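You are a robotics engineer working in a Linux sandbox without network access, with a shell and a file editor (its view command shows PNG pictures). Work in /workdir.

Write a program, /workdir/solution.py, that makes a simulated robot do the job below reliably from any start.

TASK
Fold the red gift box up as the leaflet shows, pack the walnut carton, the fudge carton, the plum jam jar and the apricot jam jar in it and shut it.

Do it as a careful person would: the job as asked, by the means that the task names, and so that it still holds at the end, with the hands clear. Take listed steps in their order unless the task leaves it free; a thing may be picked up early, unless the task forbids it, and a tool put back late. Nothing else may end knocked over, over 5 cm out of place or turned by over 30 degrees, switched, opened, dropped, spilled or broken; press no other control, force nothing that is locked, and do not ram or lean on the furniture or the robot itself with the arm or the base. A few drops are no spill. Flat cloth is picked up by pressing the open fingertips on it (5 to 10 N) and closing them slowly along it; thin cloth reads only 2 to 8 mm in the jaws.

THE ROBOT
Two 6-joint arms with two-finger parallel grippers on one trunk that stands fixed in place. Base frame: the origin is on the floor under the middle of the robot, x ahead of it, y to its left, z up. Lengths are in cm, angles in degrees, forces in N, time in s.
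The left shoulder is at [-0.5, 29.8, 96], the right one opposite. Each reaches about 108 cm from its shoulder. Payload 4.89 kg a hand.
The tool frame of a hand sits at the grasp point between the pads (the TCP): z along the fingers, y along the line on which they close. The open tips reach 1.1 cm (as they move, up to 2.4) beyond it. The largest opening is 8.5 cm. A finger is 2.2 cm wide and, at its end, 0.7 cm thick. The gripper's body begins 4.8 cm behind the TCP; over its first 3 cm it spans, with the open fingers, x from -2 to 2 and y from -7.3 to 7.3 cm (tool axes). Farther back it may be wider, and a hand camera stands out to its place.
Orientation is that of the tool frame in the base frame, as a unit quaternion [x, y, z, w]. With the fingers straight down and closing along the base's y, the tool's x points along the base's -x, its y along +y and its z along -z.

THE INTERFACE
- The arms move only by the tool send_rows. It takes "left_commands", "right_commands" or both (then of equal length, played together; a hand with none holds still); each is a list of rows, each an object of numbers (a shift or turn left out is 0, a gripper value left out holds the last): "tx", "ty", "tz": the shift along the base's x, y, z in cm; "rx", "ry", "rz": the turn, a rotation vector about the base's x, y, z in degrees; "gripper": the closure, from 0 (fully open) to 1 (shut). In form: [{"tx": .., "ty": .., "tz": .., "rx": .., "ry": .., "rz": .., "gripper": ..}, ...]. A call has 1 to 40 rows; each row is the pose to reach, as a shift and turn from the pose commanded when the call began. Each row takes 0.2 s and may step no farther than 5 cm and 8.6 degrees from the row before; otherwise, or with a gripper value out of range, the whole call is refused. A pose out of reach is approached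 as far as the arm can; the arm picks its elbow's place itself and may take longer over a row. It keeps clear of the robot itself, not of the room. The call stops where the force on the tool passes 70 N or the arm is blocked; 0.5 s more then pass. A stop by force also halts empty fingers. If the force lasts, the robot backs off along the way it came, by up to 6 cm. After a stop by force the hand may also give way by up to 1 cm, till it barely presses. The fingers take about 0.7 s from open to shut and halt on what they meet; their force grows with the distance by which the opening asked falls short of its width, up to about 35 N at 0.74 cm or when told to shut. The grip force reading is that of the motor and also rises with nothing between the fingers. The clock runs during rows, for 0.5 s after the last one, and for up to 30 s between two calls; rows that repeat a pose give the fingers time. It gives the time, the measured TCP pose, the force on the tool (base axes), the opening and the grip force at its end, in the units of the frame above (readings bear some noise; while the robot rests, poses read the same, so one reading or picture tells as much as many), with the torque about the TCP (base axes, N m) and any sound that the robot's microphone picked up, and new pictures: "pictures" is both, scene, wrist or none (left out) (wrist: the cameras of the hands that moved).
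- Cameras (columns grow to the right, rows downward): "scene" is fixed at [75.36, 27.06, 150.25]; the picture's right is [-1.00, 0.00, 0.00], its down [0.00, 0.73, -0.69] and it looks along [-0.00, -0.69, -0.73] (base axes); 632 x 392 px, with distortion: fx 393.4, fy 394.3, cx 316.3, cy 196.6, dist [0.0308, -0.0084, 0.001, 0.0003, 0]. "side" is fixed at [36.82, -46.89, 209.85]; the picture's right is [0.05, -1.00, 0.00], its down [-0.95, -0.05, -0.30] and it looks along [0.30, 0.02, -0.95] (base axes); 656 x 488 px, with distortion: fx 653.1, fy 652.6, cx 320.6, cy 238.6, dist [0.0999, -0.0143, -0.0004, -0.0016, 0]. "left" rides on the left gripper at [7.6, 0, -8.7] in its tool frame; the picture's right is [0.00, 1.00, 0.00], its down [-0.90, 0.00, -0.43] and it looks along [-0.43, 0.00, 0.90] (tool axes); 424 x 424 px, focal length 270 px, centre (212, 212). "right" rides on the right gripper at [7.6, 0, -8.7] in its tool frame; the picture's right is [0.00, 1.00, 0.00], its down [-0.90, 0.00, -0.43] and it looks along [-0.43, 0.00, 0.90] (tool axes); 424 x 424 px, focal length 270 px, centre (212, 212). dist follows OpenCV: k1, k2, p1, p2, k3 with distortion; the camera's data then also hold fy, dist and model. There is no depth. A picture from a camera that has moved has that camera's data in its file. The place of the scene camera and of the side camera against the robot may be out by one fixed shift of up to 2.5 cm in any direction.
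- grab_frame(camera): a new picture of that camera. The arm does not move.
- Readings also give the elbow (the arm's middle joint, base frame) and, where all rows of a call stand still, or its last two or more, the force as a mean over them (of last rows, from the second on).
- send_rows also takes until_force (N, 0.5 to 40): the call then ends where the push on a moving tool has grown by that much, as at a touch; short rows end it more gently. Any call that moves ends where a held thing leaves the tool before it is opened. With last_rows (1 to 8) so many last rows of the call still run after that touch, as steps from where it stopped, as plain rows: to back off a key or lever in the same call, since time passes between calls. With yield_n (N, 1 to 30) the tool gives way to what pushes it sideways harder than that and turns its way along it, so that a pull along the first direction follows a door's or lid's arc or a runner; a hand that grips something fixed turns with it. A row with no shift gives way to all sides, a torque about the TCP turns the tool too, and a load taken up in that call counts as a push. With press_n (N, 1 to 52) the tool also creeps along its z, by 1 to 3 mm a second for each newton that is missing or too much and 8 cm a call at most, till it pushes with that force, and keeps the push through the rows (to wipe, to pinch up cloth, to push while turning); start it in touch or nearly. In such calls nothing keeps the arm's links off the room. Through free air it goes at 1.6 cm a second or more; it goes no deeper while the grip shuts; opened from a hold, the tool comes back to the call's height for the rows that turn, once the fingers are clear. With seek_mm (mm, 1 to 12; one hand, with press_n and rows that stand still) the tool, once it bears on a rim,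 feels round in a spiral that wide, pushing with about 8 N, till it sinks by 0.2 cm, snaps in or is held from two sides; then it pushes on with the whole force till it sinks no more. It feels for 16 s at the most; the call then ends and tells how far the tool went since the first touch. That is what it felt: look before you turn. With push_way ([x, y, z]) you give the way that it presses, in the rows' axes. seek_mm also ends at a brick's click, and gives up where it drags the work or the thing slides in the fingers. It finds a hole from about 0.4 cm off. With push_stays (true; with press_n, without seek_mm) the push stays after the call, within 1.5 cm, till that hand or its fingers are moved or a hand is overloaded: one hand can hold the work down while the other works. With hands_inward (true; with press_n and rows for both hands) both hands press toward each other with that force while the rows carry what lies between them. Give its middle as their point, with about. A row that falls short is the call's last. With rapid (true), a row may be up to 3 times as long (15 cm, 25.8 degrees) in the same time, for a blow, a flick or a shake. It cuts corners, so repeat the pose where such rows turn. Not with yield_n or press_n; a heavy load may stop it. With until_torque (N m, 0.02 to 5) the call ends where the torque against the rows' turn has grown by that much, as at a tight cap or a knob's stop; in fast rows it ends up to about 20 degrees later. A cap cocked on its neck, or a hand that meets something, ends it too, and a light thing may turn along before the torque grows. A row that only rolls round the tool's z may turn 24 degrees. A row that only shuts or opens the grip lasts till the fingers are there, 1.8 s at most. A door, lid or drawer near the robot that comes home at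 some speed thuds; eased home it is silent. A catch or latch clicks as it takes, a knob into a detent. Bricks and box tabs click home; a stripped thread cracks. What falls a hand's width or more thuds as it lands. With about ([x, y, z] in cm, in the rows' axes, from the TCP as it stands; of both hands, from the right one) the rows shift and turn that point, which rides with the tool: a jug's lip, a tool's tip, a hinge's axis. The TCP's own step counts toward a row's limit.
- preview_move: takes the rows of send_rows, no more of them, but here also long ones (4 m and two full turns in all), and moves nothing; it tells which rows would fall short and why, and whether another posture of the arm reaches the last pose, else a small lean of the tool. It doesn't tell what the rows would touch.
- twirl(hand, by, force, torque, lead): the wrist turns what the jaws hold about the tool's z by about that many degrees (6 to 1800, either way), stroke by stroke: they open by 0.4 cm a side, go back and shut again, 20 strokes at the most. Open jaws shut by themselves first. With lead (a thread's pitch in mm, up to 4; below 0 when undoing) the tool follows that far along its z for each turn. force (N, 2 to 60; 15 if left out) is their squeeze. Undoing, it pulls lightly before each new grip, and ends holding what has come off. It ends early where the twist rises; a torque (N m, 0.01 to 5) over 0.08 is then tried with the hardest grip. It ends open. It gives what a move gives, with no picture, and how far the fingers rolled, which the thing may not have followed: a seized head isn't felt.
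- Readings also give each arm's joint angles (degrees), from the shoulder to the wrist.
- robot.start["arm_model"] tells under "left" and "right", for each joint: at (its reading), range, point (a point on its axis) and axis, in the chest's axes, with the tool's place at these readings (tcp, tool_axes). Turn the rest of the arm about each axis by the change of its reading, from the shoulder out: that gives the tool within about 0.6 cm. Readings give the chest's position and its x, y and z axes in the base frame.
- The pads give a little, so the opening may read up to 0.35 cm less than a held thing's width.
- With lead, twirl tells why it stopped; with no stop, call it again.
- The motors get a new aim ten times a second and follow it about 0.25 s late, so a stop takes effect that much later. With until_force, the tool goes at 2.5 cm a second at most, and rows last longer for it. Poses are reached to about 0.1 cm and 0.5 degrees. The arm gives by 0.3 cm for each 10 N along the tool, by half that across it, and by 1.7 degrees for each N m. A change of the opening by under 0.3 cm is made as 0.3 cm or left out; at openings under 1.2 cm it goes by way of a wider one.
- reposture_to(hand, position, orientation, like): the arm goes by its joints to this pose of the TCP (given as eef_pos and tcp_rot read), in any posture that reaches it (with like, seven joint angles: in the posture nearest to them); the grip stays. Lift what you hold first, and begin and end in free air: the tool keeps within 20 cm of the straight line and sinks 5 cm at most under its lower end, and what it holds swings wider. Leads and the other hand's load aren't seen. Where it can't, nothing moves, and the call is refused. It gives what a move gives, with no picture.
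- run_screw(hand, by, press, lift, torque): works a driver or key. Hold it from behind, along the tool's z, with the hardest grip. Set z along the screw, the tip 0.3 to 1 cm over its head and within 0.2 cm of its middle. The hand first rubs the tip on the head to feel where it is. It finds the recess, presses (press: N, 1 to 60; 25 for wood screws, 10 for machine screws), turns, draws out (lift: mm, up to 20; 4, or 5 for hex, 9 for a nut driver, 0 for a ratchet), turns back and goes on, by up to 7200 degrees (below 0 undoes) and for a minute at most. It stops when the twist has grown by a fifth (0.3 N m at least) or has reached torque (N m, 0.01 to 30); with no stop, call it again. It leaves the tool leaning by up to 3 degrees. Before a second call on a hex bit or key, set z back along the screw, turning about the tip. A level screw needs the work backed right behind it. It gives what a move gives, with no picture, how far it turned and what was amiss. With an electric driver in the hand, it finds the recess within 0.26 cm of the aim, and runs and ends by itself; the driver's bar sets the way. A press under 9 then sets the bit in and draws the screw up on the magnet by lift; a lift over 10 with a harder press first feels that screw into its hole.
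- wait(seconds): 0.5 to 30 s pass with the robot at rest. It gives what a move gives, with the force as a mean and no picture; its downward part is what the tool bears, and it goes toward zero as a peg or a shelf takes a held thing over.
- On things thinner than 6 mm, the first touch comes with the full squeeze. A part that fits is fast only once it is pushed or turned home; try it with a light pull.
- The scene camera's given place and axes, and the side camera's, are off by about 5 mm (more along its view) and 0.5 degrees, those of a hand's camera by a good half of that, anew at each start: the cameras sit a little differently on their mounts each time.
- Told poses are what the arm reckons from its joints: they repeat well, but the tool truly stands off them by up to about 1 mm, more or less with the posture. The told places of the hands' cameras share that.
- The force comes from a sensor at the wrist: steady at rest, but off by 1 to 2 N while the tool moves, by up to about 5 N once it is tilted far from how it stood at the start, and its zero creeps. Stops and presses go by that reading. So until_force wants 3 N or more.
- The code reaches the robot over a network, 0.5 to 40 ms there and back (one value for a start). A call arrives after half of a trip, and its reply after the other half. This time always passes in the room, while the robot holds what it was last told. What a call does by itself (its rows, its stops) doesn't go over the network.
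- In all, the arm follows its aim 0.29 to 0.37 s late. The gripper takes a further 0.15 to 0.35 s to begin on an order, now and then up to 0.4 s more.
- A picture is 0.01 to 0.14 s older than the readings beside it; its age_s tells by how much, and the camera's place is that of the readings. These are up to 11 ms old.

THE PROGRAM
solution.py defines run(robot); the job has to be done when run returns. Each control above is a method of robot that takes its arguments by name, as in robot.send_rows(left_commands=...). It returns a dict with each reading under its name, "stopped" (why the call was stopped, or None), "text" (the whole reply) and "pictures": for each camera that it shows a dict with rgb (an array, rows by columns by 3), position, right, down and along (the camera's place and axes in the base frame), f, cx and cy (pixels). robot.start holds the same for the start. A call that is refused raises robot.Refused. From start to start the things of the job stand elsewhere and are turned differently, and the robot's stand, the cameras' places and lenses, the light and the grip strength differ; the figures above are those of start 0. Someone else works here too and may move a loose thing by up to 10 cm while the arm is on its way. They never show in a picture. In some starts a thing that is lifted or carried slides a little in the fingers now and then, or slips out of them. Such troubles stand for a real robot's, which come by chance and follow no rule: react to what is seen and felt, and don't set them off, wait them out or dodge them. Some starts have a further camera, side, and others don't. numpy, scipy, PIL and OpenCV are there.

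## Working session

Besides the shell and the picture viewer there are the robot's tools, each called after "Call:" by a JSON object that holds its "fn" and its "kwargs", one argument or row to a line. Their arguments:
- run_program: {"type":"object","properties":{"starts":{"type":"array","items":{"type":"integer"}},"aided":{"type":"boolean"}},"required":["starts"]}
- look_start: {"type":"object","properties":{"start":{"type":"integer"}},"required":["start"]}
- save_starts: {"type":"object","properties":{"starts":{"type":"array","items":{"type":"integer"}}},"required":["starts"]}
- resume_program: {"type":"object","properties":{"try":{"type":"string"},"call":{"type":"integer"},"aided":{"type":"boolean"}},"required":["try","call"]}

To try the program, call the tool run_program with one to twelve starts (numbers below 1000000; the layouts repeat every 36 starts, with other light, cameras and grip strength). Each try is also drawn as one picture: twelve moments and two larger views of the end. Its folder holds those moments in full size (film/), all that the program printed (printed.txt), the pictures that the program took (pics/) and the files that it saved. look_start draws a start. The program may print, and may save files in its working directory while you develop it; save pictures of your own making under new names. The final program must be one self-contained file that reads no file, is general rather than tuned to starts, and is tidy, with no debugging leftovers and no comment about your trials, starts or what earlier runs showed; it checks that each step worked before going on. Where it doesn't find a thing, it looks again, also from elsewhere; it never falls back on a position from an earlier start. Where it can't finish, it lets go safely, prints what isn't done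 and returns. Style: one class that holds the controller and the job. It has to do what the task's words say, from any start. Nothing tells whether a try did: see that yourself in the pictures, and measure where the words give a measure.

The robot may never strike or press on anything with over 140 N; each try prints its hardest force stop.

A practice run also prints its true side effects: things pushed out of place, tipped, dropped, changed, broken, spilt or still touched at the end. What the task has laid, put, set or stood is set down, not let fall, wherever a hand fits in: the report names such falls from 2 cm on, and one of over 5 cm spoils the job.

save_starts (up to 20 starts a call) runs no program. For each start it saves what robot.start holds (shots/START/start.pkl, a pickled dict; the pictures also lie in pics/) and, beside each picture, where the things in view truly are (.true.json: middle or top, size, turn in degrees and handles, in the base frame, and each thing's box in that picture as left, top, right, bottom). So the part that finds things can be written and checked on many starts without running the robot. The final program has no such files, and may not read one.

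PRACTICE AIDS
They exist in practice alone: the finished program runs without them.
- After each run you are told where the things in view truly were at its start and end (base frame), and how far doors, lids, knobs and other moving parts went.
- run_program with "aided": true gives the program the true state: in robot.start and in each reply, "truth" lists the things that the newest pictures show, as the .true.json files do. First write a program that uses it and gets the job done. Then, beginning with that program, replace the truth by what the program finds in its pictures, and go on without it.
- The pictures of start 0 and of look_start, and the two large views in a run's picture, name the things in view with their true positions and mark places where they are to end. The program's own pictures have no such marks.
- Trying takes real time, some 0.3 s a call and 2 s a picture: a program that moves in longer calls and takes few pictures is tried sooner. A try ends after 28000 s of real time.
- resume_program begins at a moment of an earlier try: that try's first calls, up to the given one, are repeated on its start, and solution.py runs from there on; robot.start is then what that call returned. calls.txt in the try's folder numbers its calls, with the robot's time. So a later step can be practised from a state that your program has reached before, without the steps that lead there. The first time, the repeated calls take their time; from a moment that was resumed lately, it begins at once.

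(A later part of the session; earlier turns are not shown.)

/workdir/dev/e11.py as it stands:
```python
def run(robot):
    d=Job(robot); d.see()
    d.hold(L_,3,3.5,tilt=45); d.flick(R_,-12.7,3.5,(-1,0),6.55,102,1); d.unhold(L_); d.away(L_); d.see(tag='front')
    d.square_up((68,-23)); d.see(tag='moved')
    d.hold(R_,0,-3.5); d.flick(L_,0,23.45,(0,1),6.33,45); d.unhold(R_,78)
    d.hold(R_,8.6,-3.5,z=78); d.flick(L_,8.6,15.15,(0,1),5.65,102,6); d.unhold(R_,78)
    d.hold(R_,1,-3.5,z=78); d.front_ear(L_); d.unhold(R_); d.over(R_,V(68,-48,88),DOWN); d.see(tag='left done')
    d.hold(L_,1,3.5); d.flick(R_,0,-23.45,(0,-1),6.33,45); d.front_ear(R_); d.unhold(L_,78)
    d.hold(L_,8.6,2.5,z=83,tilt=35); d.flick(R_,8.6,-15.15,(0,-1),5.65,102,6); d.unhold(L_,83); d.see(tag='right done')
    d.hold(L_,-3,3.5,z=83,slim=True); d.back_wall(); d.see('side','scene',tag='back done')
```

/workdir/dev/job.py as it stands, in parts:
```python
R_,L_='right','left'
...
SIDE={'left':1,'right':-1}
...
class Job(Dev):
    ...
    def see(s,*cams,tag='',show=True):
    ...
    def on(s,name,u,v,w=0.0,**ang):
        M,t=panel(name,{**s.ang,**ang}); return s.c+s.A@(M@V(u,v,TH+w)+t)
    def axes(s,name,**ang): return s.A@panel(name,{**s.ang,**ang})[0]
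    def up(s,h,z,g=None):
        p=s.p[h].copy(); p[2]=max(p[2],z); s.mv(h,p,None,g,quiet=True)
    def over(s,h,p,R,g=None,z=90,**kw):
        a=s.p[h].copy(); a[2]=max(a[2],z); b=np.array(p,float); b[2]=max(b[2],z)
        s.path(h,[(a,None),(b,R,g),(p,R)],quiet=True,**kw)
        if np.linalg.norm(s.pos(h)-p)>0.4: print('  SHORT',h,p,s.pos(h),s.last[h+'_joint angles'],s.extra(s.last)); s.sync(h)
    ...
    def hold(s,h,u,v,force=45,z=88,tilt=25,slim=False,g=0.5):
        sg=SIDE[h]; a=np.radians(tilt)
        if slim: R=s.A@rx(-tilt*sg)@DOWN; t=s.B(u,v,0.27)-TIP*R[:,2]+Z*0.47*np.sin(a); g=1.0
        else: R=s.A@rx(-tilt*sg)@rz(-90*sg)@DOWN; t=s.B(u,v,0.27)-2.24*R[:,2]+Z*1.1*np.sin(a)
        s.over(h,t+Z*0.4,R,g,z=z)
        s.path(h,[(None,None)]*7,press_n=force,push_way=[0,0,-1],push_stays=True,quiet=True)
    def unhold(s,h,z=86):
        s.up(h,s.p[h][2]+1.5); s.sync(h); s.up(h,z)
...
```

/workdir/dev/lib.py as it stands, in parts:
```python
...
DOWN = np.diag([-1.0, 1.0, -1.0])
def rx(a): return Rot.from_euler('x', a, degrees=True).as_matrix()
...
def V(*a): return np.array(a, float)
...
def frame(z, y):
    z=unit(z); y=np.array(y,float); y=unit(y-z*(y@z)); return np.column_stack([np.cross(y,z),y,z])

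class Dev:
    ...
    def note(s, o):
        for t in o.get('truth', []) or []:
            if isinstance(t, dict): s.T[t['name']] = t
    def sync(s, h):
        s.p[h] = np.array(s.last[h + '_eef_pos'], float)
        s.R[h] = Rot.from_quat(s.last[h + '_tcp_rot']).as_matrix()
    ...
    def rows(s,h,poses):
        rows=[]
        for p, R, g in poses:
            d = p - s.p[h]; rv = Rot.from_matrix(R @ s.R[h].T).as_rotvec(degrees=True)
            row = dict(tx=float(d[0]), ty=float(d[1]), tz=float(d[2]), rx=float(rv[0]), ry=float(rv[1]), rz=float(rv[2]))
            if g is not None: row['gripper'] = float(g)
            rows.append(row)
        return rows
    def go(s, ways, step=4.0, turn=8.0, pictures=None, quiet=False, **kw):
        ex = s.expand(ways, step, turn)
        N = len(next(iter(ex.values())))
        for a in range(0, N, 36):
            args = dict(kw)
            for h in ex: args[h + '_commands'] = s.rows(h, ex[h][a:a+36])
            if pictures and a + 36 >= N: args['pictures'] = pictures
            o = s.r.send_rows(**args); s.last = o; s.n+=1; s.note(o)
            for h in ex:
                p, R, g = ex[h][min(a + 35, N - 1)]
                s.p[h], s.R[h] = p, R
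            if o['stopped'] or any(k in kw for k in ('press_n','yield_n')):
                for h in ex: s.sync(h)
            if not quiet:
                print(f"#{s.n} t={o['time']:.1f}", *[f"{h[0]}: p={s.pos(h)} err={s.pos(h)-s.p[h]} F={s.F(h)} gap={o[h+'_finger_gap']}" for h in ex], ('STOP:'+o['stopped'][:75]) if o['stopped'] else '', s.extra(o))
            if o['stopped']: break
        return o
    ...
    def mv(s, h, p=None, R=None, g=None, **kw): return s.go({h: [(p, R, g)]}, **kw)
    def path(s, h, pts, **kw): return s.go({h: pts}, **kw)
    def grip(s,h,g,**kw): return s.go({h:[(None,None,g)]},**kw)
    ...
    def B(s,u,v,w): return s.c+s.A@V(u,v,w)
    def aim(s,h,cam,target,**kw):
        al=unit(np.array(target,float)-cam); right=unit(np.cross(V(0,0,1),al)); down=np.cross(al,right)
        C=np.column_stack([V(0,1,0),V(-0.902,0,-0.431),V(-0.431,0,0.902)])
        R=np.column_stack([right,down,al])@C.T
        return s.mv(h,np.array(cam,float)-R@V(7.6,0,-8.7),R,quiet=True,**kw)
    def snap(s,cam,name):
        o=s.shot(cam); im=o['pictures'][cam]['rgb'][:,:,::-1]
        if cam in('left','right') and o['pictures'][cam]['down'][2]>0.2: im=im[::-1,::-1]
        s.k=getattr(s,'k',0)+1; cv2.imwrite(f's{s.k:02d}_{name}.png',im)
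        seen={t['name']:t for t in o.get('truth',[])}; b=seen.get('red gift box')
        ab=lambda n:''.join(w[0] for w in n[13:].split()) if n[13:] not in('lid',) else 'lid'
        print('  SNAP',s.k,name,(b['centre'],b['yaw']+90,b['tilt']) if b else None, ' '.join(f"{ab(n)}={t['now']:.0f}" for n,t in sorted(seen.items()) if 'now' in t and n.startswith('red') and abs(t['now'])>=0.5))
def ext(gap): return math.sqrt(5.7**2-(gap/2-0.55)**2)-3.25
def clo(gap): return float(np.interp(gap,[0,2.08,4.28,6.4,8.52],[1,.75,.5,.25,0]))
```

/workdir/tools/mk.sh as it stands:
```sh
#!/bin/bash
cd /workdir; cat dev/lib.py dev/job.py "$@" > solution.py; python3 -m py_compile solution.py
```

```bash
cd /workdir
cat >> dev/job.py <<'E'
    def jaw(s,h,lean,Q,gap):
        """tool leaning forward, jaws along u; Q = lower front edge of the rear (or shut) finger"""
        a=np.radians(lean); z=V(np.sin(a),0,-np.cos(a)); e=V(np.cos(a),0,np.sin(a))
        R=s.A@frame(z,e*SIDE[h])
        t=np.array(Q,float)-(ext(gap)*z)+(0.47 if gap==0 else -gap/2)*e
        return s.B(*t),R
    def drag(s,h,a0,a1,gap,leans,r=6.55,v=10.7):
        pts=[]
        for a in np.linspace(a0,a1,max(2,int((a1-a0)/8))):
            pts.append(s.jaw(h,np.interp(a,*leans),V(6.15+r*np.cos(np.radians(a)),v*SIDE[h],TH+r*np.sin(np.radians(a))),gap))
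        s.over(h,*pts[0],clo(gap),z=86)
        return s.path(h,pts[1:])
    def side_pose(s,h,elev,tip,gap):
        """tool in the v-w plane pointing inward and down; tip=(outward distance,height) of the jaws' middle"""
        sg=SIDE[h]; R=s.A@rx(-sg*(90-elev))@DOWN
        return s.B(0,sg*tip[0],tip[1])-ext(gap)*R[:,2],R,clo(gap)
    def raise_side(s,h):
        D=lambda a:V(np.cos(np.radians(a)),np.sin(np.radians(a)))
        def cage(al,gap,extra=22,d=3.0):
            tip=V(9.8,TH)+6.63*D(al)+0.69*D(al+5)+d*D(al+extra)
            return s.side_pose(h,al+extra,tip,gap)
        low=lambda x,w: s.side_pose(h,45,V(x,w)+2.15*D(135),4.3)
        s.over(h,*low(24.0,0.55),z=86)
        s.path(h,[low(22.0,0.55),low(21.2,1.5),cage(23,4.3),cage(23,1.3),cage(23,1.3),cage(23,1.3)],step=1.5,quiet=True); s.see(tag='caged')
        s.path(h,[cage(a,1.3,22-(a-23)*.2) for a in (30,40,50,60,70,80,88,95)]); s.r.wait(seconds=6); s.see('side','scene',tag='outer held')
        s.path(h,[cage(a,1.3,22-(a-23)*.2) for a in (80,68,56)]+[cage(56,3,15)],quiet=True)
        s.mv(h,s.p[h]-s.R[h][:,2]*5,quiet=True); s.up(h,92)
E
cat > dev/e12.py <<'E'
def run(robot):
    d=Job(robot); d.see('side','scene')
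    d.hold(L_,-1.5,2,z=84,g=0.9,force=40)
    d.drag(R_,8,108,0,([60,110],[0,20])); robot.wait(seconds=5); d.see('side','scene',tag='back held')
    d.mv(R_,d.p[R_]+V(-1,-1,4),quiet=True); d.see('side','scene',tag='back done')
    d.raise_side(R_); d.see('side','scene',tag='right outer')
    d.unhold(L_,90); d.over(L_,V(66,0,92),DOWN)
    d.hold(R_,-1,-2,z=94,g=0.9,force=40,tilt=10)
    d.raise_side(L_); d.unhold(R_,94); d.see('side','scene',tag='left outer')
E
tools/mk.sh dev/e12.py
```

```text
(no output)
```

Call:
{"fn": "resume_program", "kwargs": {
  "try": "017_start0",
  "call": 109,
  "aided": true
}}

```text
start 0: the program ran to its end; ended at 306 s after 43 calls; force stops 0; side effects: none; picture: runs/019_start0/film.png
truly, at the start (base frame, cm): red gift box middle [74.7, -34.1, 74.1], turned -83.0 degrees; walnut carton middle [88.1, -9.5, 75.1], turned -63.0 degrees; red gift box inside top [75.1, -34.0, 74.3], turned -83.0 degrees; fudge carton middle [88.9, -53.5, 75.1], turned -94.0 degrees; plum jam jar middle [70.1, -4.7, 76.0], turned -65.0 degrees; apricot jam jar middle [82.2, -64.0, 76.0], turned -72.0 degrees; jar lid middle [72.5, 12.0, 75.3], turned 0.0 degrees; red gift box right front ear middle [67.0, -47.4, 74.1], turned to -0.0 degrees (shut 90.0, open 0.0); red gift box left inner wall middle [72.0, -13.9, 74.1], turned to 0.0 degrees (shut 90.0, open 0.0); red gift box left wall top middle [72.5, -17.4, 74.1], turned to 0.0 degrees (shut 90.0, open 0.0); red gift box left front ear middle [63.8, -23.1, 74.1], turned to -0.0 degrees (shut 90.0, open 0.0); red gift box front wall middle [65.3, -35.3, 74.1], turned to 0.0 degrees (shut 90.0, open 0.0); red gift box right wall top middle [76.9, -50.7, 74.1],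 turned to 0.0 degrees (shut 90.0, open 0.0); red gift box right outer wall middle [76.4, -47.1, 74.1], turned to 0.0 degrees (shut 90.0, open 0.0); red gift box right inner wall middle [77.3, -54.3, 74.1], turned to 0.0 degrees (shut 90.0, open 0.0); red gift box left outer wall middle [73.0, -21.0, 74.1], turned to 0.0 degrees (shut 90.0, open 0.0)
truly, at the end (base frame, cm): red gift box middle [68.5, -23.3, 74.1], turned -91.0 degrees; walnut carton middle [84.0, -65.0, 75.1], turned -90.0 degrees; red gift box inside top [68.9, -23.3, 74.3], turned -91.0 degrees; fudge carton middle [89.5, -55.1, 75.1], turned -94.0 degrees; plum jam jar middle [68.0, -67.0, 76.0], turned -65.0 degrees; apricot jam jar middle [68.0, -79.0, 76.0], turned -72.0 degrees; red gift box left inner wall middle [68.7, -6.8, 82.1], turned to 17.0 degrees (shut 90.0, open 0.0); red gift box front wall middle [60.4, -23.2, 76.8], turned to 53.1 degrees (shut 90.0, open 0.0); red gift box right front ear middle [62.2, -34.1, 78.1], turned to 59.3 degrees (shut 90.0, open 0.0); red gift box right outer wall middle [68.4, -35.5, 76.5], turned to 44.8 degrees (shut 90.0, open 0.0); red gift box back wall middle [77.4, -23.4, 76.0], turned to 34.8 degrees (shut 90.0, open 0.0); red gift box left wall top middle [68.7, -8.5, 79.0], turned to 1.4 degrees (shut 90.0, open 0.0); red gift box right back ear middle [75.7, -34.1, 78.0], turned to 62.9 degrees (shut 90.0, open 0.0); red gift box right wall top middle [68.3, -38.1, 79.1], turned to 1.3 degrees (shut 90.0, open 0.0); red gift box right inner wall middle [68.3, -39.8, 82.2], turned to 16.4 degrees (shut 90.0, open 0.0); red gift box left front ear middle [62.5, -12.3, 78.1], turned to 59.0 degrees (shut 90.0, open 0.0)
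truly, parts that move: red gift box right front ear turns from 90 (shut) to 0 (open) degrees: -0 at the start, -0 to 85.1 on the way, 59.3 at the end; red gift box left inner wall turns from 90 (shut) to 0 (open) degrees: 0 at the start, 0 to 28.7 on the way, 17 at the end; red gift box left wall top turns from 90 (shut) to 0 (open) degrees: 0 at the start, 0 to 8.1 on the way, 1.4 at the end; red gift box left front ear turns from 90 (shut) to 0 (open) degrees: -0 at the start, -0 to 84.3 on the way, 59 at the end; red gift box front wall turns from 90 (shut) to 0 (open) degrees: 0 at the start, 0 to 60.9 on the way, 53.1 at the end; red gift box right wall top turns from 90 (shut) to 0 (open) degrees: 0 at the start, -0.1 to 8.2 on the way, 1.3 at the end; red gift box right outer wall turns from 90 (shut) to 0 (open) degrees: 0 at the start, 0 to 83.1 on the way, 44.8 at the end; red gift box right inner wall turns from 90 (shut) to 0 (open) degrees: 0 at the start, 0 to 27.5 on the way, 16.4 at the end
 SEE  #2 ([68.4, -23.3, 74.1], -1.0, 0) lbe=62 rbe=63 riw=15
#6 t=244.1 r: p=[ 71.98 -33.92  83.03] err=[-0.01  0.14  0.22] F=[2.8 2.  3.3] gap=0.0  
 SEE back held #8 ([68.4, -23.3, 74.1], -1.0, 0) bw=83 fw=61 lbe=62 lfe=59 rbe=61 rfe=59
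 SEE back done #11 ([68.4, -23.3, 74.1], -1.0, 0) bw=35 fw=61 lbe=62 lfe=59 rbe=61 rfe=59
 SEE caged #14 ([68.4, -23.3, 74.1], -1.0, 0) bw=35 fw=61 lbe=62 lfe=59 rbe=61 rfe=59 riw=28 row=15 rwt=8
#15 t=259.9 r: p=[ 68.18 -31.18  86.87] err=[-0.08  0.03  0.13] F=[-0.6 -1.2 -0.1] gap=1.32  
 SEE outer held #17 ([68.5, -23.3, 74.1], -1.0, 0) bw=35 fw=54 lbe=62 lfe=59 rbe=84 rfe=85 riw=27 row=83 rwt=8
 SEE right outer #22 ([68.5, -23.3, 74.1], -1.0, 0) bw=35 fw=54 lbe=62 lfe=59 rfe=59 riw=16 row=45
 SEE caged #30 ([68.5, -23.3, 74.1], -1.0, 0) bw=35 fw=54 lbe=62 lfe=59 liw=28 low=14 lwt=8 rbe=63 rfe=59 row=45
#31 t=292.8 l: p=[ 68.59 -15.41  86.8 ] err=[-0.05 -0.02  0.06] F=[1.3 1.8 1.6] gap=1.36  
 SEE outer held #33 ([68.5, -23.3, 74.1], -1.0, 0) bw=35 fw=53 lbe=83 lfe=84 liw=29 low=82 lwt=8 rbe=63 rfe=59 row=45
 SEE left outer #40 ([68.5, -23.3, 74.1], -1.0, 0) bw=35 fw=53 lfe=59 liw=17 low=44 rbe=63 rfe=59 riw=16 row=45
```

```bash
cd /workdir
cat >> dev/job.py <<'E'
    def front_pinch(s,a,v):
        M=s.axes('fw',fw=a); R=frame(M@V(1,0,0),-M@V(0,0,1))
        return s.on('fw',-10.0,v,fw=a)-TIP*R[:,2],R
    def erect(s,gap=7.0,end=115):
        p,R=s.front_pinch(57,-5.5)
        s.over(R_,p-R[:,2]*4,R,0.5,z=92); s.mv(R_,p,quiet=True); s.grip(R_,1.0,quiet=True)
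        s.path(R_,[s.front_pinch(x,-5.5) for x in (65,73,81,88)]); s.see('side','scene',tag='front up')
        s.drag(L_,45,end,gap,([60,110],[0,0]),v=10.3); s.see('side','scene',tag='dragged')
        s.path(L_,[(None,None)]*7,press_n=20,push_way=[0,0,-1],push_stays=True); s.see('side','scene',tag='pressed')
        s.grip(R_,0.7,quiet=True); s.up(R_,92); s.see('side','scene',tag='released')
E
cat > dev/e13.py <<'E'
def run(robot):
    d=Job(robot); d.see('side','scene')
    d.erect()
    d.over(R_,V(62,-45,98),DOWN,z=95); d.aim(R_,V(66,-52,96),V(69,-14,79)); d.snap(R_,'hold'); print(d.last['left_contact_force'])
E
tools/mk.sh dev/e13.py; tail -2 runs/019_start0/calls.txt
```

```text
151 306.3 s grab_frame
152 306.3 s grab_frame
```

Call:
{"fn": "resume_program", "kwargs": {
  "try": "019_start0",
  "call": 150,
  "aided": true
}}

```text
start 0: the program ran to its end; ended at 334 s after 22 calls; force stops 0; side effects: gift left front ear is still touched; gift left back ear is still touched; gift left dust is still touched; picture: runs/020_start0/film.png
truly, at the start (base frame, cm): red gift box middle [74.7, -34.1, 74.1], turned -83.0 degrees; walnut carton middle [88.1, -9.5, 75.1], turned -63.0 degrees; red gift box inside top [75.1, -34.0, 74.3], turned -83.0 degrees; fudge carton middle [88.9, -53.5, 75.1], turned -94.0 degrees; plum jam jar middle [70.1, -4.7, 76.0], turned -65.0 degrees; apricot jam jar middle [82.2, -64.0, 76.0], turned -72.0 degrees; jar lid middle [72.5, 12.0, 75.3], turned 0.0 degrees; red gift box right front ear middle [67.0, -47.4, 74.1], turned to -0.0 degrees (shut 90.0, open 0.0); red gift box left inner wall middle [72.0, -13.9, 74.1], turned to 0.0 degrees (shut 90.0, open 0.0); red gift box left wall top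 middle [72.5, -17.4, 74.1], turned to 0.0 degrees (shut 90.0, open 0.0); red gift box left front ear middle [63.8, -23.1, 74.1], turned to -0.0 degrees (shut 90.0, open 0.0); red gift box front wall middle [65.3, -35.3, 74.1], turned to 0.0 degrees (shut 90.0, open 0.0); red gift box right wall top middle [76.9, -50.7, 74.1], turned to 0.0 degrees (shut 90.0, open 0.0); red gift box right outer wall middle [76.4, -47.1, 74.1], turned to 0.0 degrees (shut 90.0, open 0.0); red gift box right inner wall middle [77.3, -54.3, 74.1], turned to 0.0 degrees (shut 90.0, open 0.0); red gift box left outer wall middle [73.0, -21.0, 74.1], turned to 0.0 degrees (shut 90.0, open 0.0)
truly, at the end (base frame, cm): red gift box middle [68.5, -23.4, 74.2], turned -91.0 degrees; walnut carton middle [84.0, -65.0, 75.1], turned -90.0 degrees; red gift box inside top [68.9, -23.4, 74.3], turned -91.0 degrees; fudge carton middle [89.5, -55.1, 75.1], turned -94.0 degrees; plum jam jar middle [68.0, -67.0, 76.0], turned -65.0 degrees; apricot jam jar middle [68.0, -79.0, 76.0], turned -72.0 degrees; red gift box left back ear middle [72.4, -12.7, 77.4], turned to 63.6 degrees (shut 90.0, open 0.0); red gift box left front ear middle [65.0, -12.8, 77.3], turned to 68.5 degrees (shut 90.0, open 0.0); red gift box left outer wall middle [68.6, -10.2, 74.4], turned to 5.0 degrees (shut 90.0, open 0.0); red gift box left lid wing middle [75.8, -12.2, 86.7], turned to -2.2 degrees (shut 90.0, open 0.0); red gift box left wall top middle [68.6, -6.6, 74.7], turned to 1.0 degrees (shut 90.0, open 0.0); red gift box left inner wall middle [68.7, -3.3, 76.0], turned to 16.5 degrees (shut 90.0, open 0.0); red gift box back wall middle [74.8, -23.4, 77.5], turned to 87.4 degrees (shut 90.0, open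 0.0); red gift box front wall middle [62.3, -23.3, 77.5], turned to 90.6 degrees (shut 90.0, open 0.0); red gift box right lid wing middle [75.5, -34.5, 86.9], turned to 0.1 degrees (shut 90.0, open 0.0); red gift box lid middle [75.6, -23.4, 86.7], turned to -4.2 degrees (shut 90.0, open 0.0)
truly, parts that move: red gift box right front ear turns from 90 (shut) to 0 (open) degrees: -0 at the start, -0 to 85.1 on the way, 64.7 at the end; red gift box left inner wall turns from 90 (shut) to 0 (open) degrees: 0 at the start, 0 to 28.7 on the way, 16.5 at the end; red gift box left wall top turns from 90 (shut) to 0 (open) degrees: 0 at the start, 0 to 8.1 on the way, 1 at the end; red gift box left front ear turns from 90 (shut) to 0 (open) degrees: -0 at the start, -0 to 84.3 on the way, 68.5 at the end; red gift box front wall turns from 90 (shut) to 0 (open) degrees: 0 at the start, 0 to 90.6 on the way, 90.6 at the end; red gift box right wall top turns from 90 (shut) to 0 (open) degrees: 0 at the start, -0.1 to 8.2 on the way, 1.1 at the end; red gift box right outer wall turns from 90 (shut) to 0 (open) degrees: 0 at the start, 0 to 83.1 on the way, 7.3 at the end; red gift box right inner wall turns from 90 (shut) to 0 (open) degrees: 0 at the start, 0 to 27.5 on the way, 16.2 at the end
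 SEE  #2 ([68.5, -23.3, 74.1], -1.0, 0) bw=35 fw=53 lfe=59 liw=17 low=44 rbe=63 rfe=59 riw=16 row=45
#6 t=313.6 r: p=[ 62.02 -28.66  80.55] err=[-0.02  0.03  0.15] F=[ 0.  -0.2  2.5] gap=0.28  
 SEE front up #8 ([68.6, -23.3, 74.2], -1.0, 1) bw=35 fw=86 lbe=62 lfe=68 liw=17 rbe=63 rfe=68 riw=16 row=17
#10 t=321.7 l: p=[ 68.58 -12.94  82.05] err=[-0.08  0.06  0.35] F=[0.6 0.5 7. ] gap=7.04  
 SEE dragged #12 ([68.4, -23.3, 74.2], -1.0, 0) bw=86 fw=88 lbe=63 lfe=68 liw=17 low=13 rbe=62 rfe=65 row=11
#13 t=323.9 l: p=[ 68.61 -12.94  81.94] err=[0. 0. 0.] F=[-1.7  2.7 19.4] gap=7.2  
 SEE pressed #15 ([68.4, -23.3, 74.2], -1.0, 0) bw=86 fw=88 lbe=63 lfe=68 liw=17 low=12 rbe=62 rfe=65 row=10
 SEE released #19 ([68.4, -23.3, 74.2], -1.0, 0) bw=87 fw=90 lbe=63 lfe=68 liw=17 llw=-2 low=7 lid=-3 rfe=65
  SNAP 1 hold ([68.5, -23.4, 74.2], -1.0, 0) bw=87 fw=91 lbe=64 lfe=68 liw=16 llw=-2 low=5 lwt=1 lid=-4
[-1.5, 2.7, 18.7]
```

```bash
cd /workdir
cat >> dev/job.py <<'E'
    def tuck(s,h):
        sg=SIDE[h]; P=lambda v: s.jaw(h,0,V(1.3,v*sg,3.8),3.5)
        s.over(h,*P(14.0),clo(3.5),z=92); s.path(h,[P(10.2),P(10.2),P(10.2)],step=1,quiet=True); s.see('side','scene',tag='tucked')
        s.path(h,[P(11.2)],quiet=True); s.up(h,92); s.see('side','scene',tag='after tuck')
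    def book(s,h,al,be,ga,d=4.0):
        D=lambda a:V(np.cos(np.radians(a)),np.sin(np.radians(a)))
        de=al+be+ga; H1=V(9.8,TH)
        U=H1+6.63*D(al)+0.69*D(al+be)+d*D(de)+TH*D(de-90); W=H1+5.2*D(al)+TH*D(al-90)
        e=np.degrees(np.arctan2(*(U-W)[::-1]))%360-90; gap=np.linalg.norm(U-W)
        if e<25: e=25; gap=5.3
        if e>90: e=90; gap=(W-U)[0]
        return s.side_pose(h,e,U-gap/2*D(e+90),gap)
    def roll(s,h):
        B=lambda *a: s.book(h,*a)
        p,R,g=B(35,3,18); s.over(h,p+s.A@V(0,SIDE[h]*4,0),R,g,z=92)
        for st in ([(35,3,18),(50,5,20)],[(65,15,28)],[(72,22,34),(78,30,40)],[(84,38,45),(88,45,50)],[(90,52,56),(91,60,62)],[(91,68,68),(91,75,75)],[(91,83,83)]):
            s.path(h,[B(*a) for a in st],step=1,turn=5); s.see('side','scene',tag=str(st[-1]))
        p,R,g=s.side_pose(h,90,(9.45,2.5),0.97)
        s.path(h,[(p,R,g),(p,R,1.0),(p,R,1.0),(p,R,1.0)]); s.see('side','scene',tag='squeezed')
        s.grip(h,0.75); s.up(h,92); s.see('side','scene',tag='rolled')
E
cat > dev/e14.py <<'E'
def run(robot):
    d=Job(robot); d.see('side','scene')
    d.tuck(R_); d.roll(R_)
E
tools/mk.sh dev/e14.py; tail -8 runs/020_start0/calls.txt
```

```text
165 324.0 s grab_frame
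166 325.3 s send_rows
167 327.6 s send_rows
168 327.6 s grab_frame
169 327.6 s grab_frame
170 331.2 s send_rows
171 334.3 s send_rows
172 334.3 s grab_frame
```

Call:
{"fn": "resume_program", "kwargs": {
  "try": "020_start0",
  "call": 167,
  "aided": true
}}

```text
start 0: the program ran to its end; ended at 358 s after 39 calls; force stops 0; side effects: none; picture: runs/021_start0/film.png
truly, at the start (base frame, cm): red gift box middle [74.7, -34.1, 74.1], turned -83.0 degrees; walnut carton middle [88.1, -9.5, 75.1], turned -63.0 degrees; red gift box inside top [75.1, -34.0, 74.3], turned -83.0 degrees; fudge carton middle [88.9, -53.5, 75.1], turned -94.0 degrees; plum jam jar middle [70.1, -4.7, 76.0], turned -65.0 degrees; apricot jam jar middle [82.2, -64.0, 76.0], turned -72.0 degrees; jar lid middle [72.5, 12.0, 75.3], turned 0.0 degrees; red gift box right front ear middle [67.0, -47.4, 74.1], turned to -0.0 degrees (shut 90.0, open 0.0); red gift box left inner wall middle [72.0, -13.9, 74.1], turned to 0.0 degrees (shut 90.0, open 0.0); red gift box left wall top middle [72.5, -17.4, 74.1], turned to 0.0 degrees (shut 90.0, open 0.0); red gift box left front ear middle [63.8, -23.1, 74.1], turned to -0.0 degrees (shut 90.0, open 0.0); red gift box front wall middle [65.3, -35.3, 74.1], turned to 0.0 degrees (shut 90.0, open 0.0); red gift box right wall top middle [76.9, -50.7, 74.1], turned to 0.0 degrees (shut 90.0, open 0.0); red gift box right outer wall middle [76.4, -47.1, 74.1], turned to 0.0 degrees (shut 90.0, open 0.0); red gift box right inner wall middle [77.3, -54.3, 74.1], turned to 0.0 degrees (shut 90.0, open 0.0); red gift box left outer wall middle [73.0, -21.0, 74.1], turned to 0.0 degrees (shut 90.0, open 0.0)
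truly, at the end (base frame, cm): red gift box middle [70.4, -15.1, 74.2], turned -91.0 degrees; walnut carton middle [84.0, -65.0, 75.1], turned -90.0 degrees; red gift box inside top [70.8, -15.1, 74.3], turned -91.0 degrees; fudge carton middle [89.5, -55.1, 75.1], turned -94.0 degrees; plum jam jar middle [68.0, -67.0, 76.0], turned -65.0 degrees; apricot jam jar middle [68.0, -79.0, 76.0], turned -72.0 degrees; red gift box front wall middle [62.7, -15.1, 77.0], turned to 60.8 degrees (shut 90.0, open 0.0); red gift box left front ear middle [64.9, -4.2, 78.1], turned to 58.9 degrees (shut 90.0, open 0.0); red gift box right inner wall middle [70.2, -31.7, 81.7], turned to 18.1 degrees (shut 90.0, open 0.0); red gift box back wall middle [79.1, -15.2, 76.3], turned to 40.0 degrees (shut 90.0, open 0.0); red gift box left outer wall middle [70.5, -2.1, 75.0], turned to 15.0 degrees (shut 90.0, open 0.0); red gift box left back ear middle [77.5, -4.4, 78.1], turned to 62.0 degrees (shut 90.0, open 0.0); red gift box right front ear middle [64.7, -26.0, 78.1], turned to 59.2 degrees (shut 90.0, open 0.0); red gift box right wall top middle [70.2, -30.5, 78.3], turned to 18.4 degrees (shut 90.0, open 0.0); red gift box left wall top middle [70.6, 1.4, 76.0], turned to 0.8 degrees (shut 90.0, open 0.0); red gift box right outer wall middle [70.3, -27.7, 76.1], turned to 36.2 degrees (shut 90.0, open 0.0)
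truly, parts that move: red gift box right front ear turns from 90 (shut) to 0 (open) degrees: -0 at the start, -0 to 100.7 on the way, 59.2 at the end; red gift box left inner wall turns from 90 (shut) to 0 (open) degrees: 0 at the start, 0 to 17 on the way, 16.4 at the end; red gift box left wall top turns from 90 (shut) to 0 (open) degrees: 0 at the start, 0 to 1.4 on the way, 0.8 at the end; red gift box left front ear turns from 90 (shut) to 0 (open) degrees: -0 at the start, -0 to 79.5 on the way, 58.9 at the end; red gift box front wall turns from 90 (shut) to 0 (open) degrees: 0 at the start, 0 to 91.3 on the way, 60.8 at the end; red gift box right wall top turns from 90 (shut) to 0 (open) degrees: 0 at the start, -5.2 to 28.4 on the way, 18.4 at the end; red gift box right outer wall turns from 90 (shut) to 0 (open) degrees: 0 at the start, 0 to 90.4 on the way, 36.2 at the end; red gift box right inner wall turns from 90 (shut) to 0 (open) degrees: 0 at the start, 0 to 35.5 on the way, 18.1 at the end
 SEE  #2 ([68.4, -23.3, 74.2], -1.0, 0) bw=87 fw=90 lbe=63 lfe=68 liw=17 llw=-2 low=7 lid=-3
 SEE tucked #6 ([68.5, -23.4, 74.2], -1.0, 0) lbe=64 lfe=69 llw=-2 low=4 rbe=97 rfe=101 riw=16 row=16
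 SEE after tuck #10 ([68.5, -23.4, 74.2], -1.0, 1) bw=88 fw=91 lbe=64 lfe=69 liw=16 llw=-2 low=3 lid=-5
#12 t=341.0 r: p=[ 68.21 -42.05  82.05] err=[ 0.03 -0.05 -0.02] F=[ 2.4  1.1 -0.3] gap=5.32  
 SEE (50, 5, 20) #14 ([68.5, -23.4, 74.5], -1.0, 2) lbe=66 lfe=70 liw=16 llw=-2 low=4 rbe=72 rfe=85 riw=19 row=19 rwt=4
#15 t=344.5 r: p=[ 68.32 -37.94  83.13] err=[0. 0. 0.] F=[1.8 1.6 0.2] gap=5.32 STOP:stopped in row 5 (left hand): the held thing left the tool; the commanded p 
 SEE (65, 15, 28) #17 ([69.5, -23.3, 74.8], -3.0, 4) lbe=62 lfe=73 liw=16 low=4 rbe=63 rfe=88 riw=12 row=43
#18 t=346.6 r: p=[ 69.02 -34.37  82.8 ] err=[ 0.09 -0.17  0.21] F=[ 0.6 -1.1  4.3] gap=5.4  
 SEE (78, 30, 40) #20 ([69.7, -22.8, 74.1], -2.0, 0) lbe=62 lfe=74 liw=16 low=6 rbe=75 rfe=89 riw=6 row=72 rwt=-5
#21 t=348.9 r: p=[ 69.39 -31.57  82.65] err=[-0.01 -0.13  0.43] F=[-2.1 -2.   9.7] gap=4.96  
 SEE (88, 45, 50) #23 ([69.9, -22.3, 74.1], -2.0, 0) fw=89 lbe=62 lfe=79 low=13 rbe=83 rfe=89 riw=19 row=82
#24 t=350.7 r: p=[ 69.56 -30.09  82.  ] err=[-0.07 -0.05  0.73] F=[-7.7 -2.8 16.5] gap=4.4  
 SEE (91, 60, 62) #26 ([70.0, -22.3, 74.1], -1.0, 0) fw=89 lbe=62 lfe=80 low=13 rbe=90 rfe=90 riw=30 row=90 rwt=3
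#27 t=352.6 r: p=[ 69.72 -30.8   81.98] err=[-0.13 -0.1   2.1 ] F=[-16.1  -3.7  46.8] gap=4.2  
 SEE (91, 75, 75) #29 ([70.1, -22.3, 74.1], -1.0, 0) fw=88 lbe=62 lfe=79 low=14 rbe=86 rfe=89 riw=35 row=86 rwt=2
#30 t=353.6 r: p=[ 69.73 -31.48  81.9 ] err=[-0.21 -0.28  2.49] F=[-22.4  -8.9  55.4] gap=4.2  
 SEE (91, 83, 83) #32 ([70.1, -22.3, 74.1], -1.0, 0) fw=87 lbe=62 lfe=79 low=14 rbe=82 rfe=88 riw=36 row=80 rwt=8
#33 t=354.8 r: p=[ 69.95 -31.75  78.9 ] err=[0. 0. 0.] F=[0.4 0.4 2.1] gap=3.24 STOP:stopped in row 4 (right hand): the held thing left the tool; the commanded  
 SEE squeezed #35 ([70.4, -15.2, 74.1], -1.0, 0) bw=40 fw=61 lbe=62 lfe=59 low=14 rbe=63 rfe=59 riw=34 row=22 rwt=26
#36 t=356.2 r: p=[ 69.92 -31.74  78.98] err=[-0.03  0.01  0.08] F=[ 0.1 -0.5  1.8] gap=2.16  
 SEE rolled #39 ([70.4, -15.1, 74.2], -1.0, 0) bw=40 fw=61 lbe=62 lfe=59 low=15 rfe=59 riw=18 row=36 rwt=18
```

```bash
cd /workdir && python3 - <<'E'
s=open('dev/lib.py').read()
old=s[s.index("        for a in range(0, N, 36):"):s.index("            if not quiet:")]
new='''        a=0
        while a<N:
            args = dict(kw)
            for h in ex: args[h + '_commands'] = s.rows(h, ex[h][a:a+36])
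            o = s.r.send_rows(**args); s.last = o; s.n+=1; s.note(o)
            for h in ex:
                p, R, g = ex[h][min(a + 35, N - 1)]
                s.p[h], s.R[h] = p, R
            if o['stopped'] or any(k in kw for k in ('press_n','yield_n')):
                for h in ex: s.sync(h)
            if o['stopped'] and 'left the tool' in o['stopped']:
                import re; k=int(re.search(r'row (\\d+)',o['stopped']).group(1)); print('  (',o['stopped'][:200],')'); a+=k-1 if k>1 else (0 if getattr(s,'lastk',None)!=s.n-1 else 1); s.lastk=s.n; continue
            a+=36
'''
s=s.replace(old,new).replace("            if not quiet:","            if not quiet or o['stopped']:")
open('dev/lib.py','w').write(s)
s=open('dev/job.py').read()
old=s[s.index("        s.path(h,[cage(a,1.3,22-(a-23)*.2) for a in (30,40"):s.index("        s.mv(h,s.p[h]-s.R[h][:,2]*5,quiet=True); s.up(h,92)")]
new='''        def lead(a):
            tip=V(9.8,TH)+6.63*D(a)+0.69*D(a+7)+3*D(a+24)+0.6*D(a+100)
            return s.side_pose(h,np.interp(a,[23,100],[45,100]),tip,1.3)
        s.path(h,[lead(a) for a in (30,40,50,60,70,80,90,99)]); s.r.wait(seconds=9); s.see('side','scene',tag='outer held')
        s.path(h,[lead(a) for a in (85,72,60)]+[lead(60)[:2]+(clo(3),)],quiet=True)
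'''
s=s.replace(old,new)
open('dev/job.py','w').write(s)
E
cat > dev/e12.py <<'E'
def run(robot):
    d=Job(robot); d.see('side','scene')
    d.hold(L_,-1.5,2,z=84,g=0.9,force=40)
    d.drag(R_,8,112,0,([60,110],[0,20])); robot.wait(seconds=8); d.see('side','scene',tag='back held')
    d.mv(R_,d.p[R_]+V(-1,-1,4),quiet=True); d.see('side','scene',tag='back done')
    d.raise_side(R_); d.see('side','scene',tag='right outer')
    d.unhold(L_,90); d.over(L_,V(66,0,92),DOWN)
    d.hold(R_,-1,-3,z=94,g=0.9,force=40,tilt=12)
    d.raise_side(L_); d.unhold(R_,94); d.see('side','scene',tag='left outer')
    d.erect()
E
tools/mk.sh dev/e12.py
```

```text
(no output)
```

Call:
{"fn": "resume_program", "kwargs": {
  "try": "017_start0",
  "call": 109,
  "aided": true
}}

```text
start 0: the program ran to its end; ended at 339 s after 63 calls; force stops 0; side effects: gift left front ear is still touched; gift left back ear is still touched; gift left dust is still touched; picture: runs/022_start0/film.png
truly, at the start (base frame, cm): red gift box middle [74.7, -34.1, 74.1], turned -83.0 degrees; walnut carton middle [88.1, -9.5, 75.1], turned -63.0 degrees; red gift box inside top [75.1, -34.0, 74.3], turned -83.0 degrees; fudge carton middle [88.9, -53.5, 75.1], turned -94.0 degrees; plum jam jar middle [70.1, -4.7, 76.0], turned -65.0 degrees; apricot jam jar middle [82.2, -64.0, 76.0], turned -72.0 degrees; jar lid middle [72.5, 12.0, 75.3], turned 0.0 degrees; red gift box right front ear middle [67.0, -47.4, 74.1], turned to -0.0 degrees (shut 90.0, open 0.0); red gift box left inner wall middle [72.0, -13.9, 74.1], turned to 0.0 degrees (shut 90.0, open 0.0); red gift box left wall top middle [72.5, -17.4, 74.1], turned to 0.0 degrees (shut 90.0, open 0.0);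 red gift box left front ear middle [63.8, -23.1, 74.1], turned to -0.0 degrees (shut 90.0, open 0.0); red gift box front wall middle [65.3, -35.3, 74.1], turned to 0.0 degrees (shut 90.0, open 0.0); red gift box right wall top middle [76.9, -50.7, 74.1], turned to 0.0 degrees (shut 90.0, open 0.0); red gift box right outer wall middle [76.4, -47.1, 74.1], turned to 0.0 degrees (shut 90.0, open 0.0); red gift box right inner wall middle [77.3, -54.3, 74.1], turned to 0.0 degrees (shut 90.0, open 0.0); red gift box left outer wall middle [73.0, -21.0, 74.1], turned to 0.0 degrees (shut 90.0, open 0.0)
truly, at the end (base frame, cm): red gift box middle [68.4, -23.3, 74.2], turned -90.0 degrees; walnut carton middle [84.0, -65.0, 75.1], turned -90.0 degrees; red gift box inside top [68.8, -23.3, 74.4], turned -90.0 degrees; fudge carton middle [89.5, -55.1, 75.1], turned -94.0 degrees; plum jam jar middle [68.0, -67.0, 76.0], turned -65.0 degrees; apricot jam jar middle [68.0, -79.0, 76.0], turned -72.0 degrees; red gift box left back ear middle [72.3, -12.7, 77.5], turned to 65.9 degrees (shut 90.0, open 0.0); red gift box left front ear middle [64.9, -13.0, 77.4], turned to 74.2 degrees (shut 90.0, open 0.0); red gift box left outer wall middle [68.4, -10.3, 75.0], turned to 15.9 degrees (shut 90.0, open 0.0); red gift box left lid wing middle [75.8, -12.1, 86.7], turned to -1.4 degrees (shut 90.0, open 0.0); red gift box left wall top middle [68.5, -6.8, 76.0], turned to 0.8 degrees (shut 90.0, open 0.0); red gift box left inner wall middle [68.5, -3.7, 77.8], turned to 15.5 degrees (shut 90.0, open 0.0); red gift box back wall middle [74.8, -23.3, 77.5], turned to 85.6 degrees (shut 90.0, open 0.0); red gift box front wall middle [62.2, -23.3, 77.5], turned to 88.2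 degrees (shut 90.0, open 0.0); red gift box lid middle [75.8, -23.2, 86.7], turned to -1.9 degrees (shut 90.0, open 0.0); red gift box right front ear middle [64.9, -33.2, 77.5], turned to 81.9 degrees (shut 90.0, open 0.0)
truly, parts that move: red gift box right front ear turns from 90 (shut) to 0 (open) degrees: -0 at the start, -0 to 102.1 on the way, 81.9 at the end; red gift box left inner wall turns from 90 (shut) to 0 (open) degrees: 0 at the start, 0 to 28.2 on the way, 15.5 at the end; red gift box left wall top turns from 90 (shut) to 0 (open) degrees: 0 at the start, 0 to 7.9 on the way, 0.8 at the end; red gift box left front ear turns from 90 (shut) to 0 (open) degrees: -0 at the start, -0 to 102.1 on the way, 74.2 at the end; red gift box front wall turns from 90 (shut) to 0 (open) degrees: 0 at the start, 0 to 88.2 on the way, 88.2 at the end; red gift box right wall top turns from 90 (shut) to 0 (open) degrees: 0 at the start, -0.1 to 8.3 on the way, 1.2 at the end; red gift box right outer wall turns from 90 (shut) to 0 (open) degrees: 0 at the start, 0 to 97.3 on the way, 32.1 at the end; red gift box right inner wall turns from 90 (shut) to 0 (open) degrees: 0 at the start, 0 to 27.7 on the way, 16.3 at the end
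 SEE  #2 ([68.4, -23.3, 74.1], -1.0, 0) lbe=62 rbe=63 riw=15
#6 t=244.3 r: p=[ 71.53 -33.95  82.88] err=[0.01 0.11 0.23] F=[3.  2.3 3.3] gap=0.0  
 SEE back held #8 ([68.4, -23.3, 74.1], -1.0, 0) bw=86 fw=61 lbe=62 lfe=59 rbe=60 rfe=59
 SEE back done #11 ([68.4, -23.3, 74.1], -1.0, 0) bw=38 fw=61 lbe=62 lfe=59 rbe=60 rfe=59
 SEE caged #14 ([68.4, -23.3, 74.1], -1.0, 0) bw=38 fw=61 lbe=62 lfe=59 rbe=60 rfe=59 riw=28 row=15 rwt=8
#15 t=263.1 r: p=[ 68.2  -29.31  86.38] err=[-0.1  -0.03  0.3 ] F=[-2.  -2.3  3.8] gap=1.52  
 SEE outer held #17 ([68.5, -23.3, 74.1], -1.0, 0) bw=38 fw=54 lbe=62 lfe=59 rbe=99 rfe=102 riw=21 row=97 rwt=6
  ( stopped in row 5 (right hand): the held thing left the tool; the commanded pose is now the measured one )
 SEE right outer #23 ([68.5, -23.3, 74.1], -1.0, 0) bw=38 fw=54 lbe=62 lfe=59 rfe=64 riw=16 row=53
  SHORT left [66.  0. 92.] [65.88  0.08 91.31] [24.2, 36.8, 0.0, 74.9, 111.6, 89.4, 24.6] 
 SEE caged #31 ([68.5, -23.3, 74.1], -1.0, 0) bw=38 fw=54 lfe=59 liw=28 low=14 lwt=8 rbe=63 rfe=64 row=53
#32 t=300.3 l: p=[ 68.69 -17.33  86.35] err=[ 0.09 -0.01  0.27] F=[3.5 1.9 4.9] gap=1.44  
 SEE outer held #34 ([68.5, -23.3, 74.1], -1.0, 0) bw=38 fw=53 lbe=99 lfe=102 liw=21 low=97 lwt=5 rbe=63 rfe=63 row=52
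  ( stopped in row 6 (left hand): the held thing left the tool; the commanded pose is now the measured one )
  ( stopped in row 3 (right hand): the held thing left the tool; the commanded pose is now the measured one )
 SEE left outer #43 ([68.6, -23.3, 74.1], -1.0, 0) fw=53 lbe=63 lfe=64 liw=16 low=53 rbe=63 rfe=63 riw=16 row=52
#47 t=325.2 r: p=[ 62.12 -28.68  80.51] err=[-0.02  0.01  0.11] F=[-0.8 -0.1  2. ] gap=0.28  
 SEE front up #49 ([68.6, -23.3, 74.2], -1.0, 1) fw=86 lbe=62 lfe=82 liw=16 low=41 rbe=63 rfe=82 riw=16 row=41
#51 t=332.0 l: p=[ 68.84 -12.99  82.07] err=[0.18 0.01 0.37] F=[5.3 0.6 8. ] gap=7.12  
 SEE dragged #53 ([68.5, -23.3, 74.2], 0.0, 0) fw=88 lbe=66 lfe=74 liw=16 low=17 rbe=78 rfe=82 row=34
#54 t=334.8 l: p=[ 68.83 -13.01  81.99] err=[0. 0. 0.] F=[ 0.5  3.  20.6] gap=7.16  
 SEE pressed #56 ([68.4, -23.3, 74.2], 0.0, 0) fw=88 lbe=66 lfe=74 liw=16 low=16 rbe=78 rfe=82 row=32
 SEE released #60 ([68.4, -23.3, 74.2], 0.0, 0) bw=86 fw=88 lbe=66 lfe=74 liw=16 low=16 lid=-2 rfe=82
```

```bash
cd /workdir && python3 - <<'E'
s=open('dev/job.py').read()
s=s.replace("r=6.55,v=10.7):","r=6.55,v=([0,1],[10.7,10.7])):").replace("v*SIDE[h],TH+r*np.sin","np.interp(a,*v)*SIDE[h],TH+r*np.sin")
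s=s.replace("([60,110],[0,0]),v=10.3)","([60,110],[0,0]),v=([65,105],[10.8,9.5]))")
s=s.replace("B(35,3,18); s.over","B(30,3,18); s.over").replace("[(35,3,18),(50,5,20)]","[(30,3,18),(50,5,20)]")
open('dev/job.py','w').write(s)
E
cat > dev/e13.py <<'E'
def run(robot):
    d=Job(robot); d.see('side','scene')
    d.erect(end=116); d.roll(R_)
E
tools/mk.sh dev/e13.py; sed -n 148,154p runs/022_start0/calls.txt
```

```text
148 313.2 s send_rows
149 314.3 s send_rows
150 315.2 s send_rows
151 316.1 s send_rows
152 317.1 s send_rows
153 318.4 s send_rows
154 318.5 s grab_frame
```

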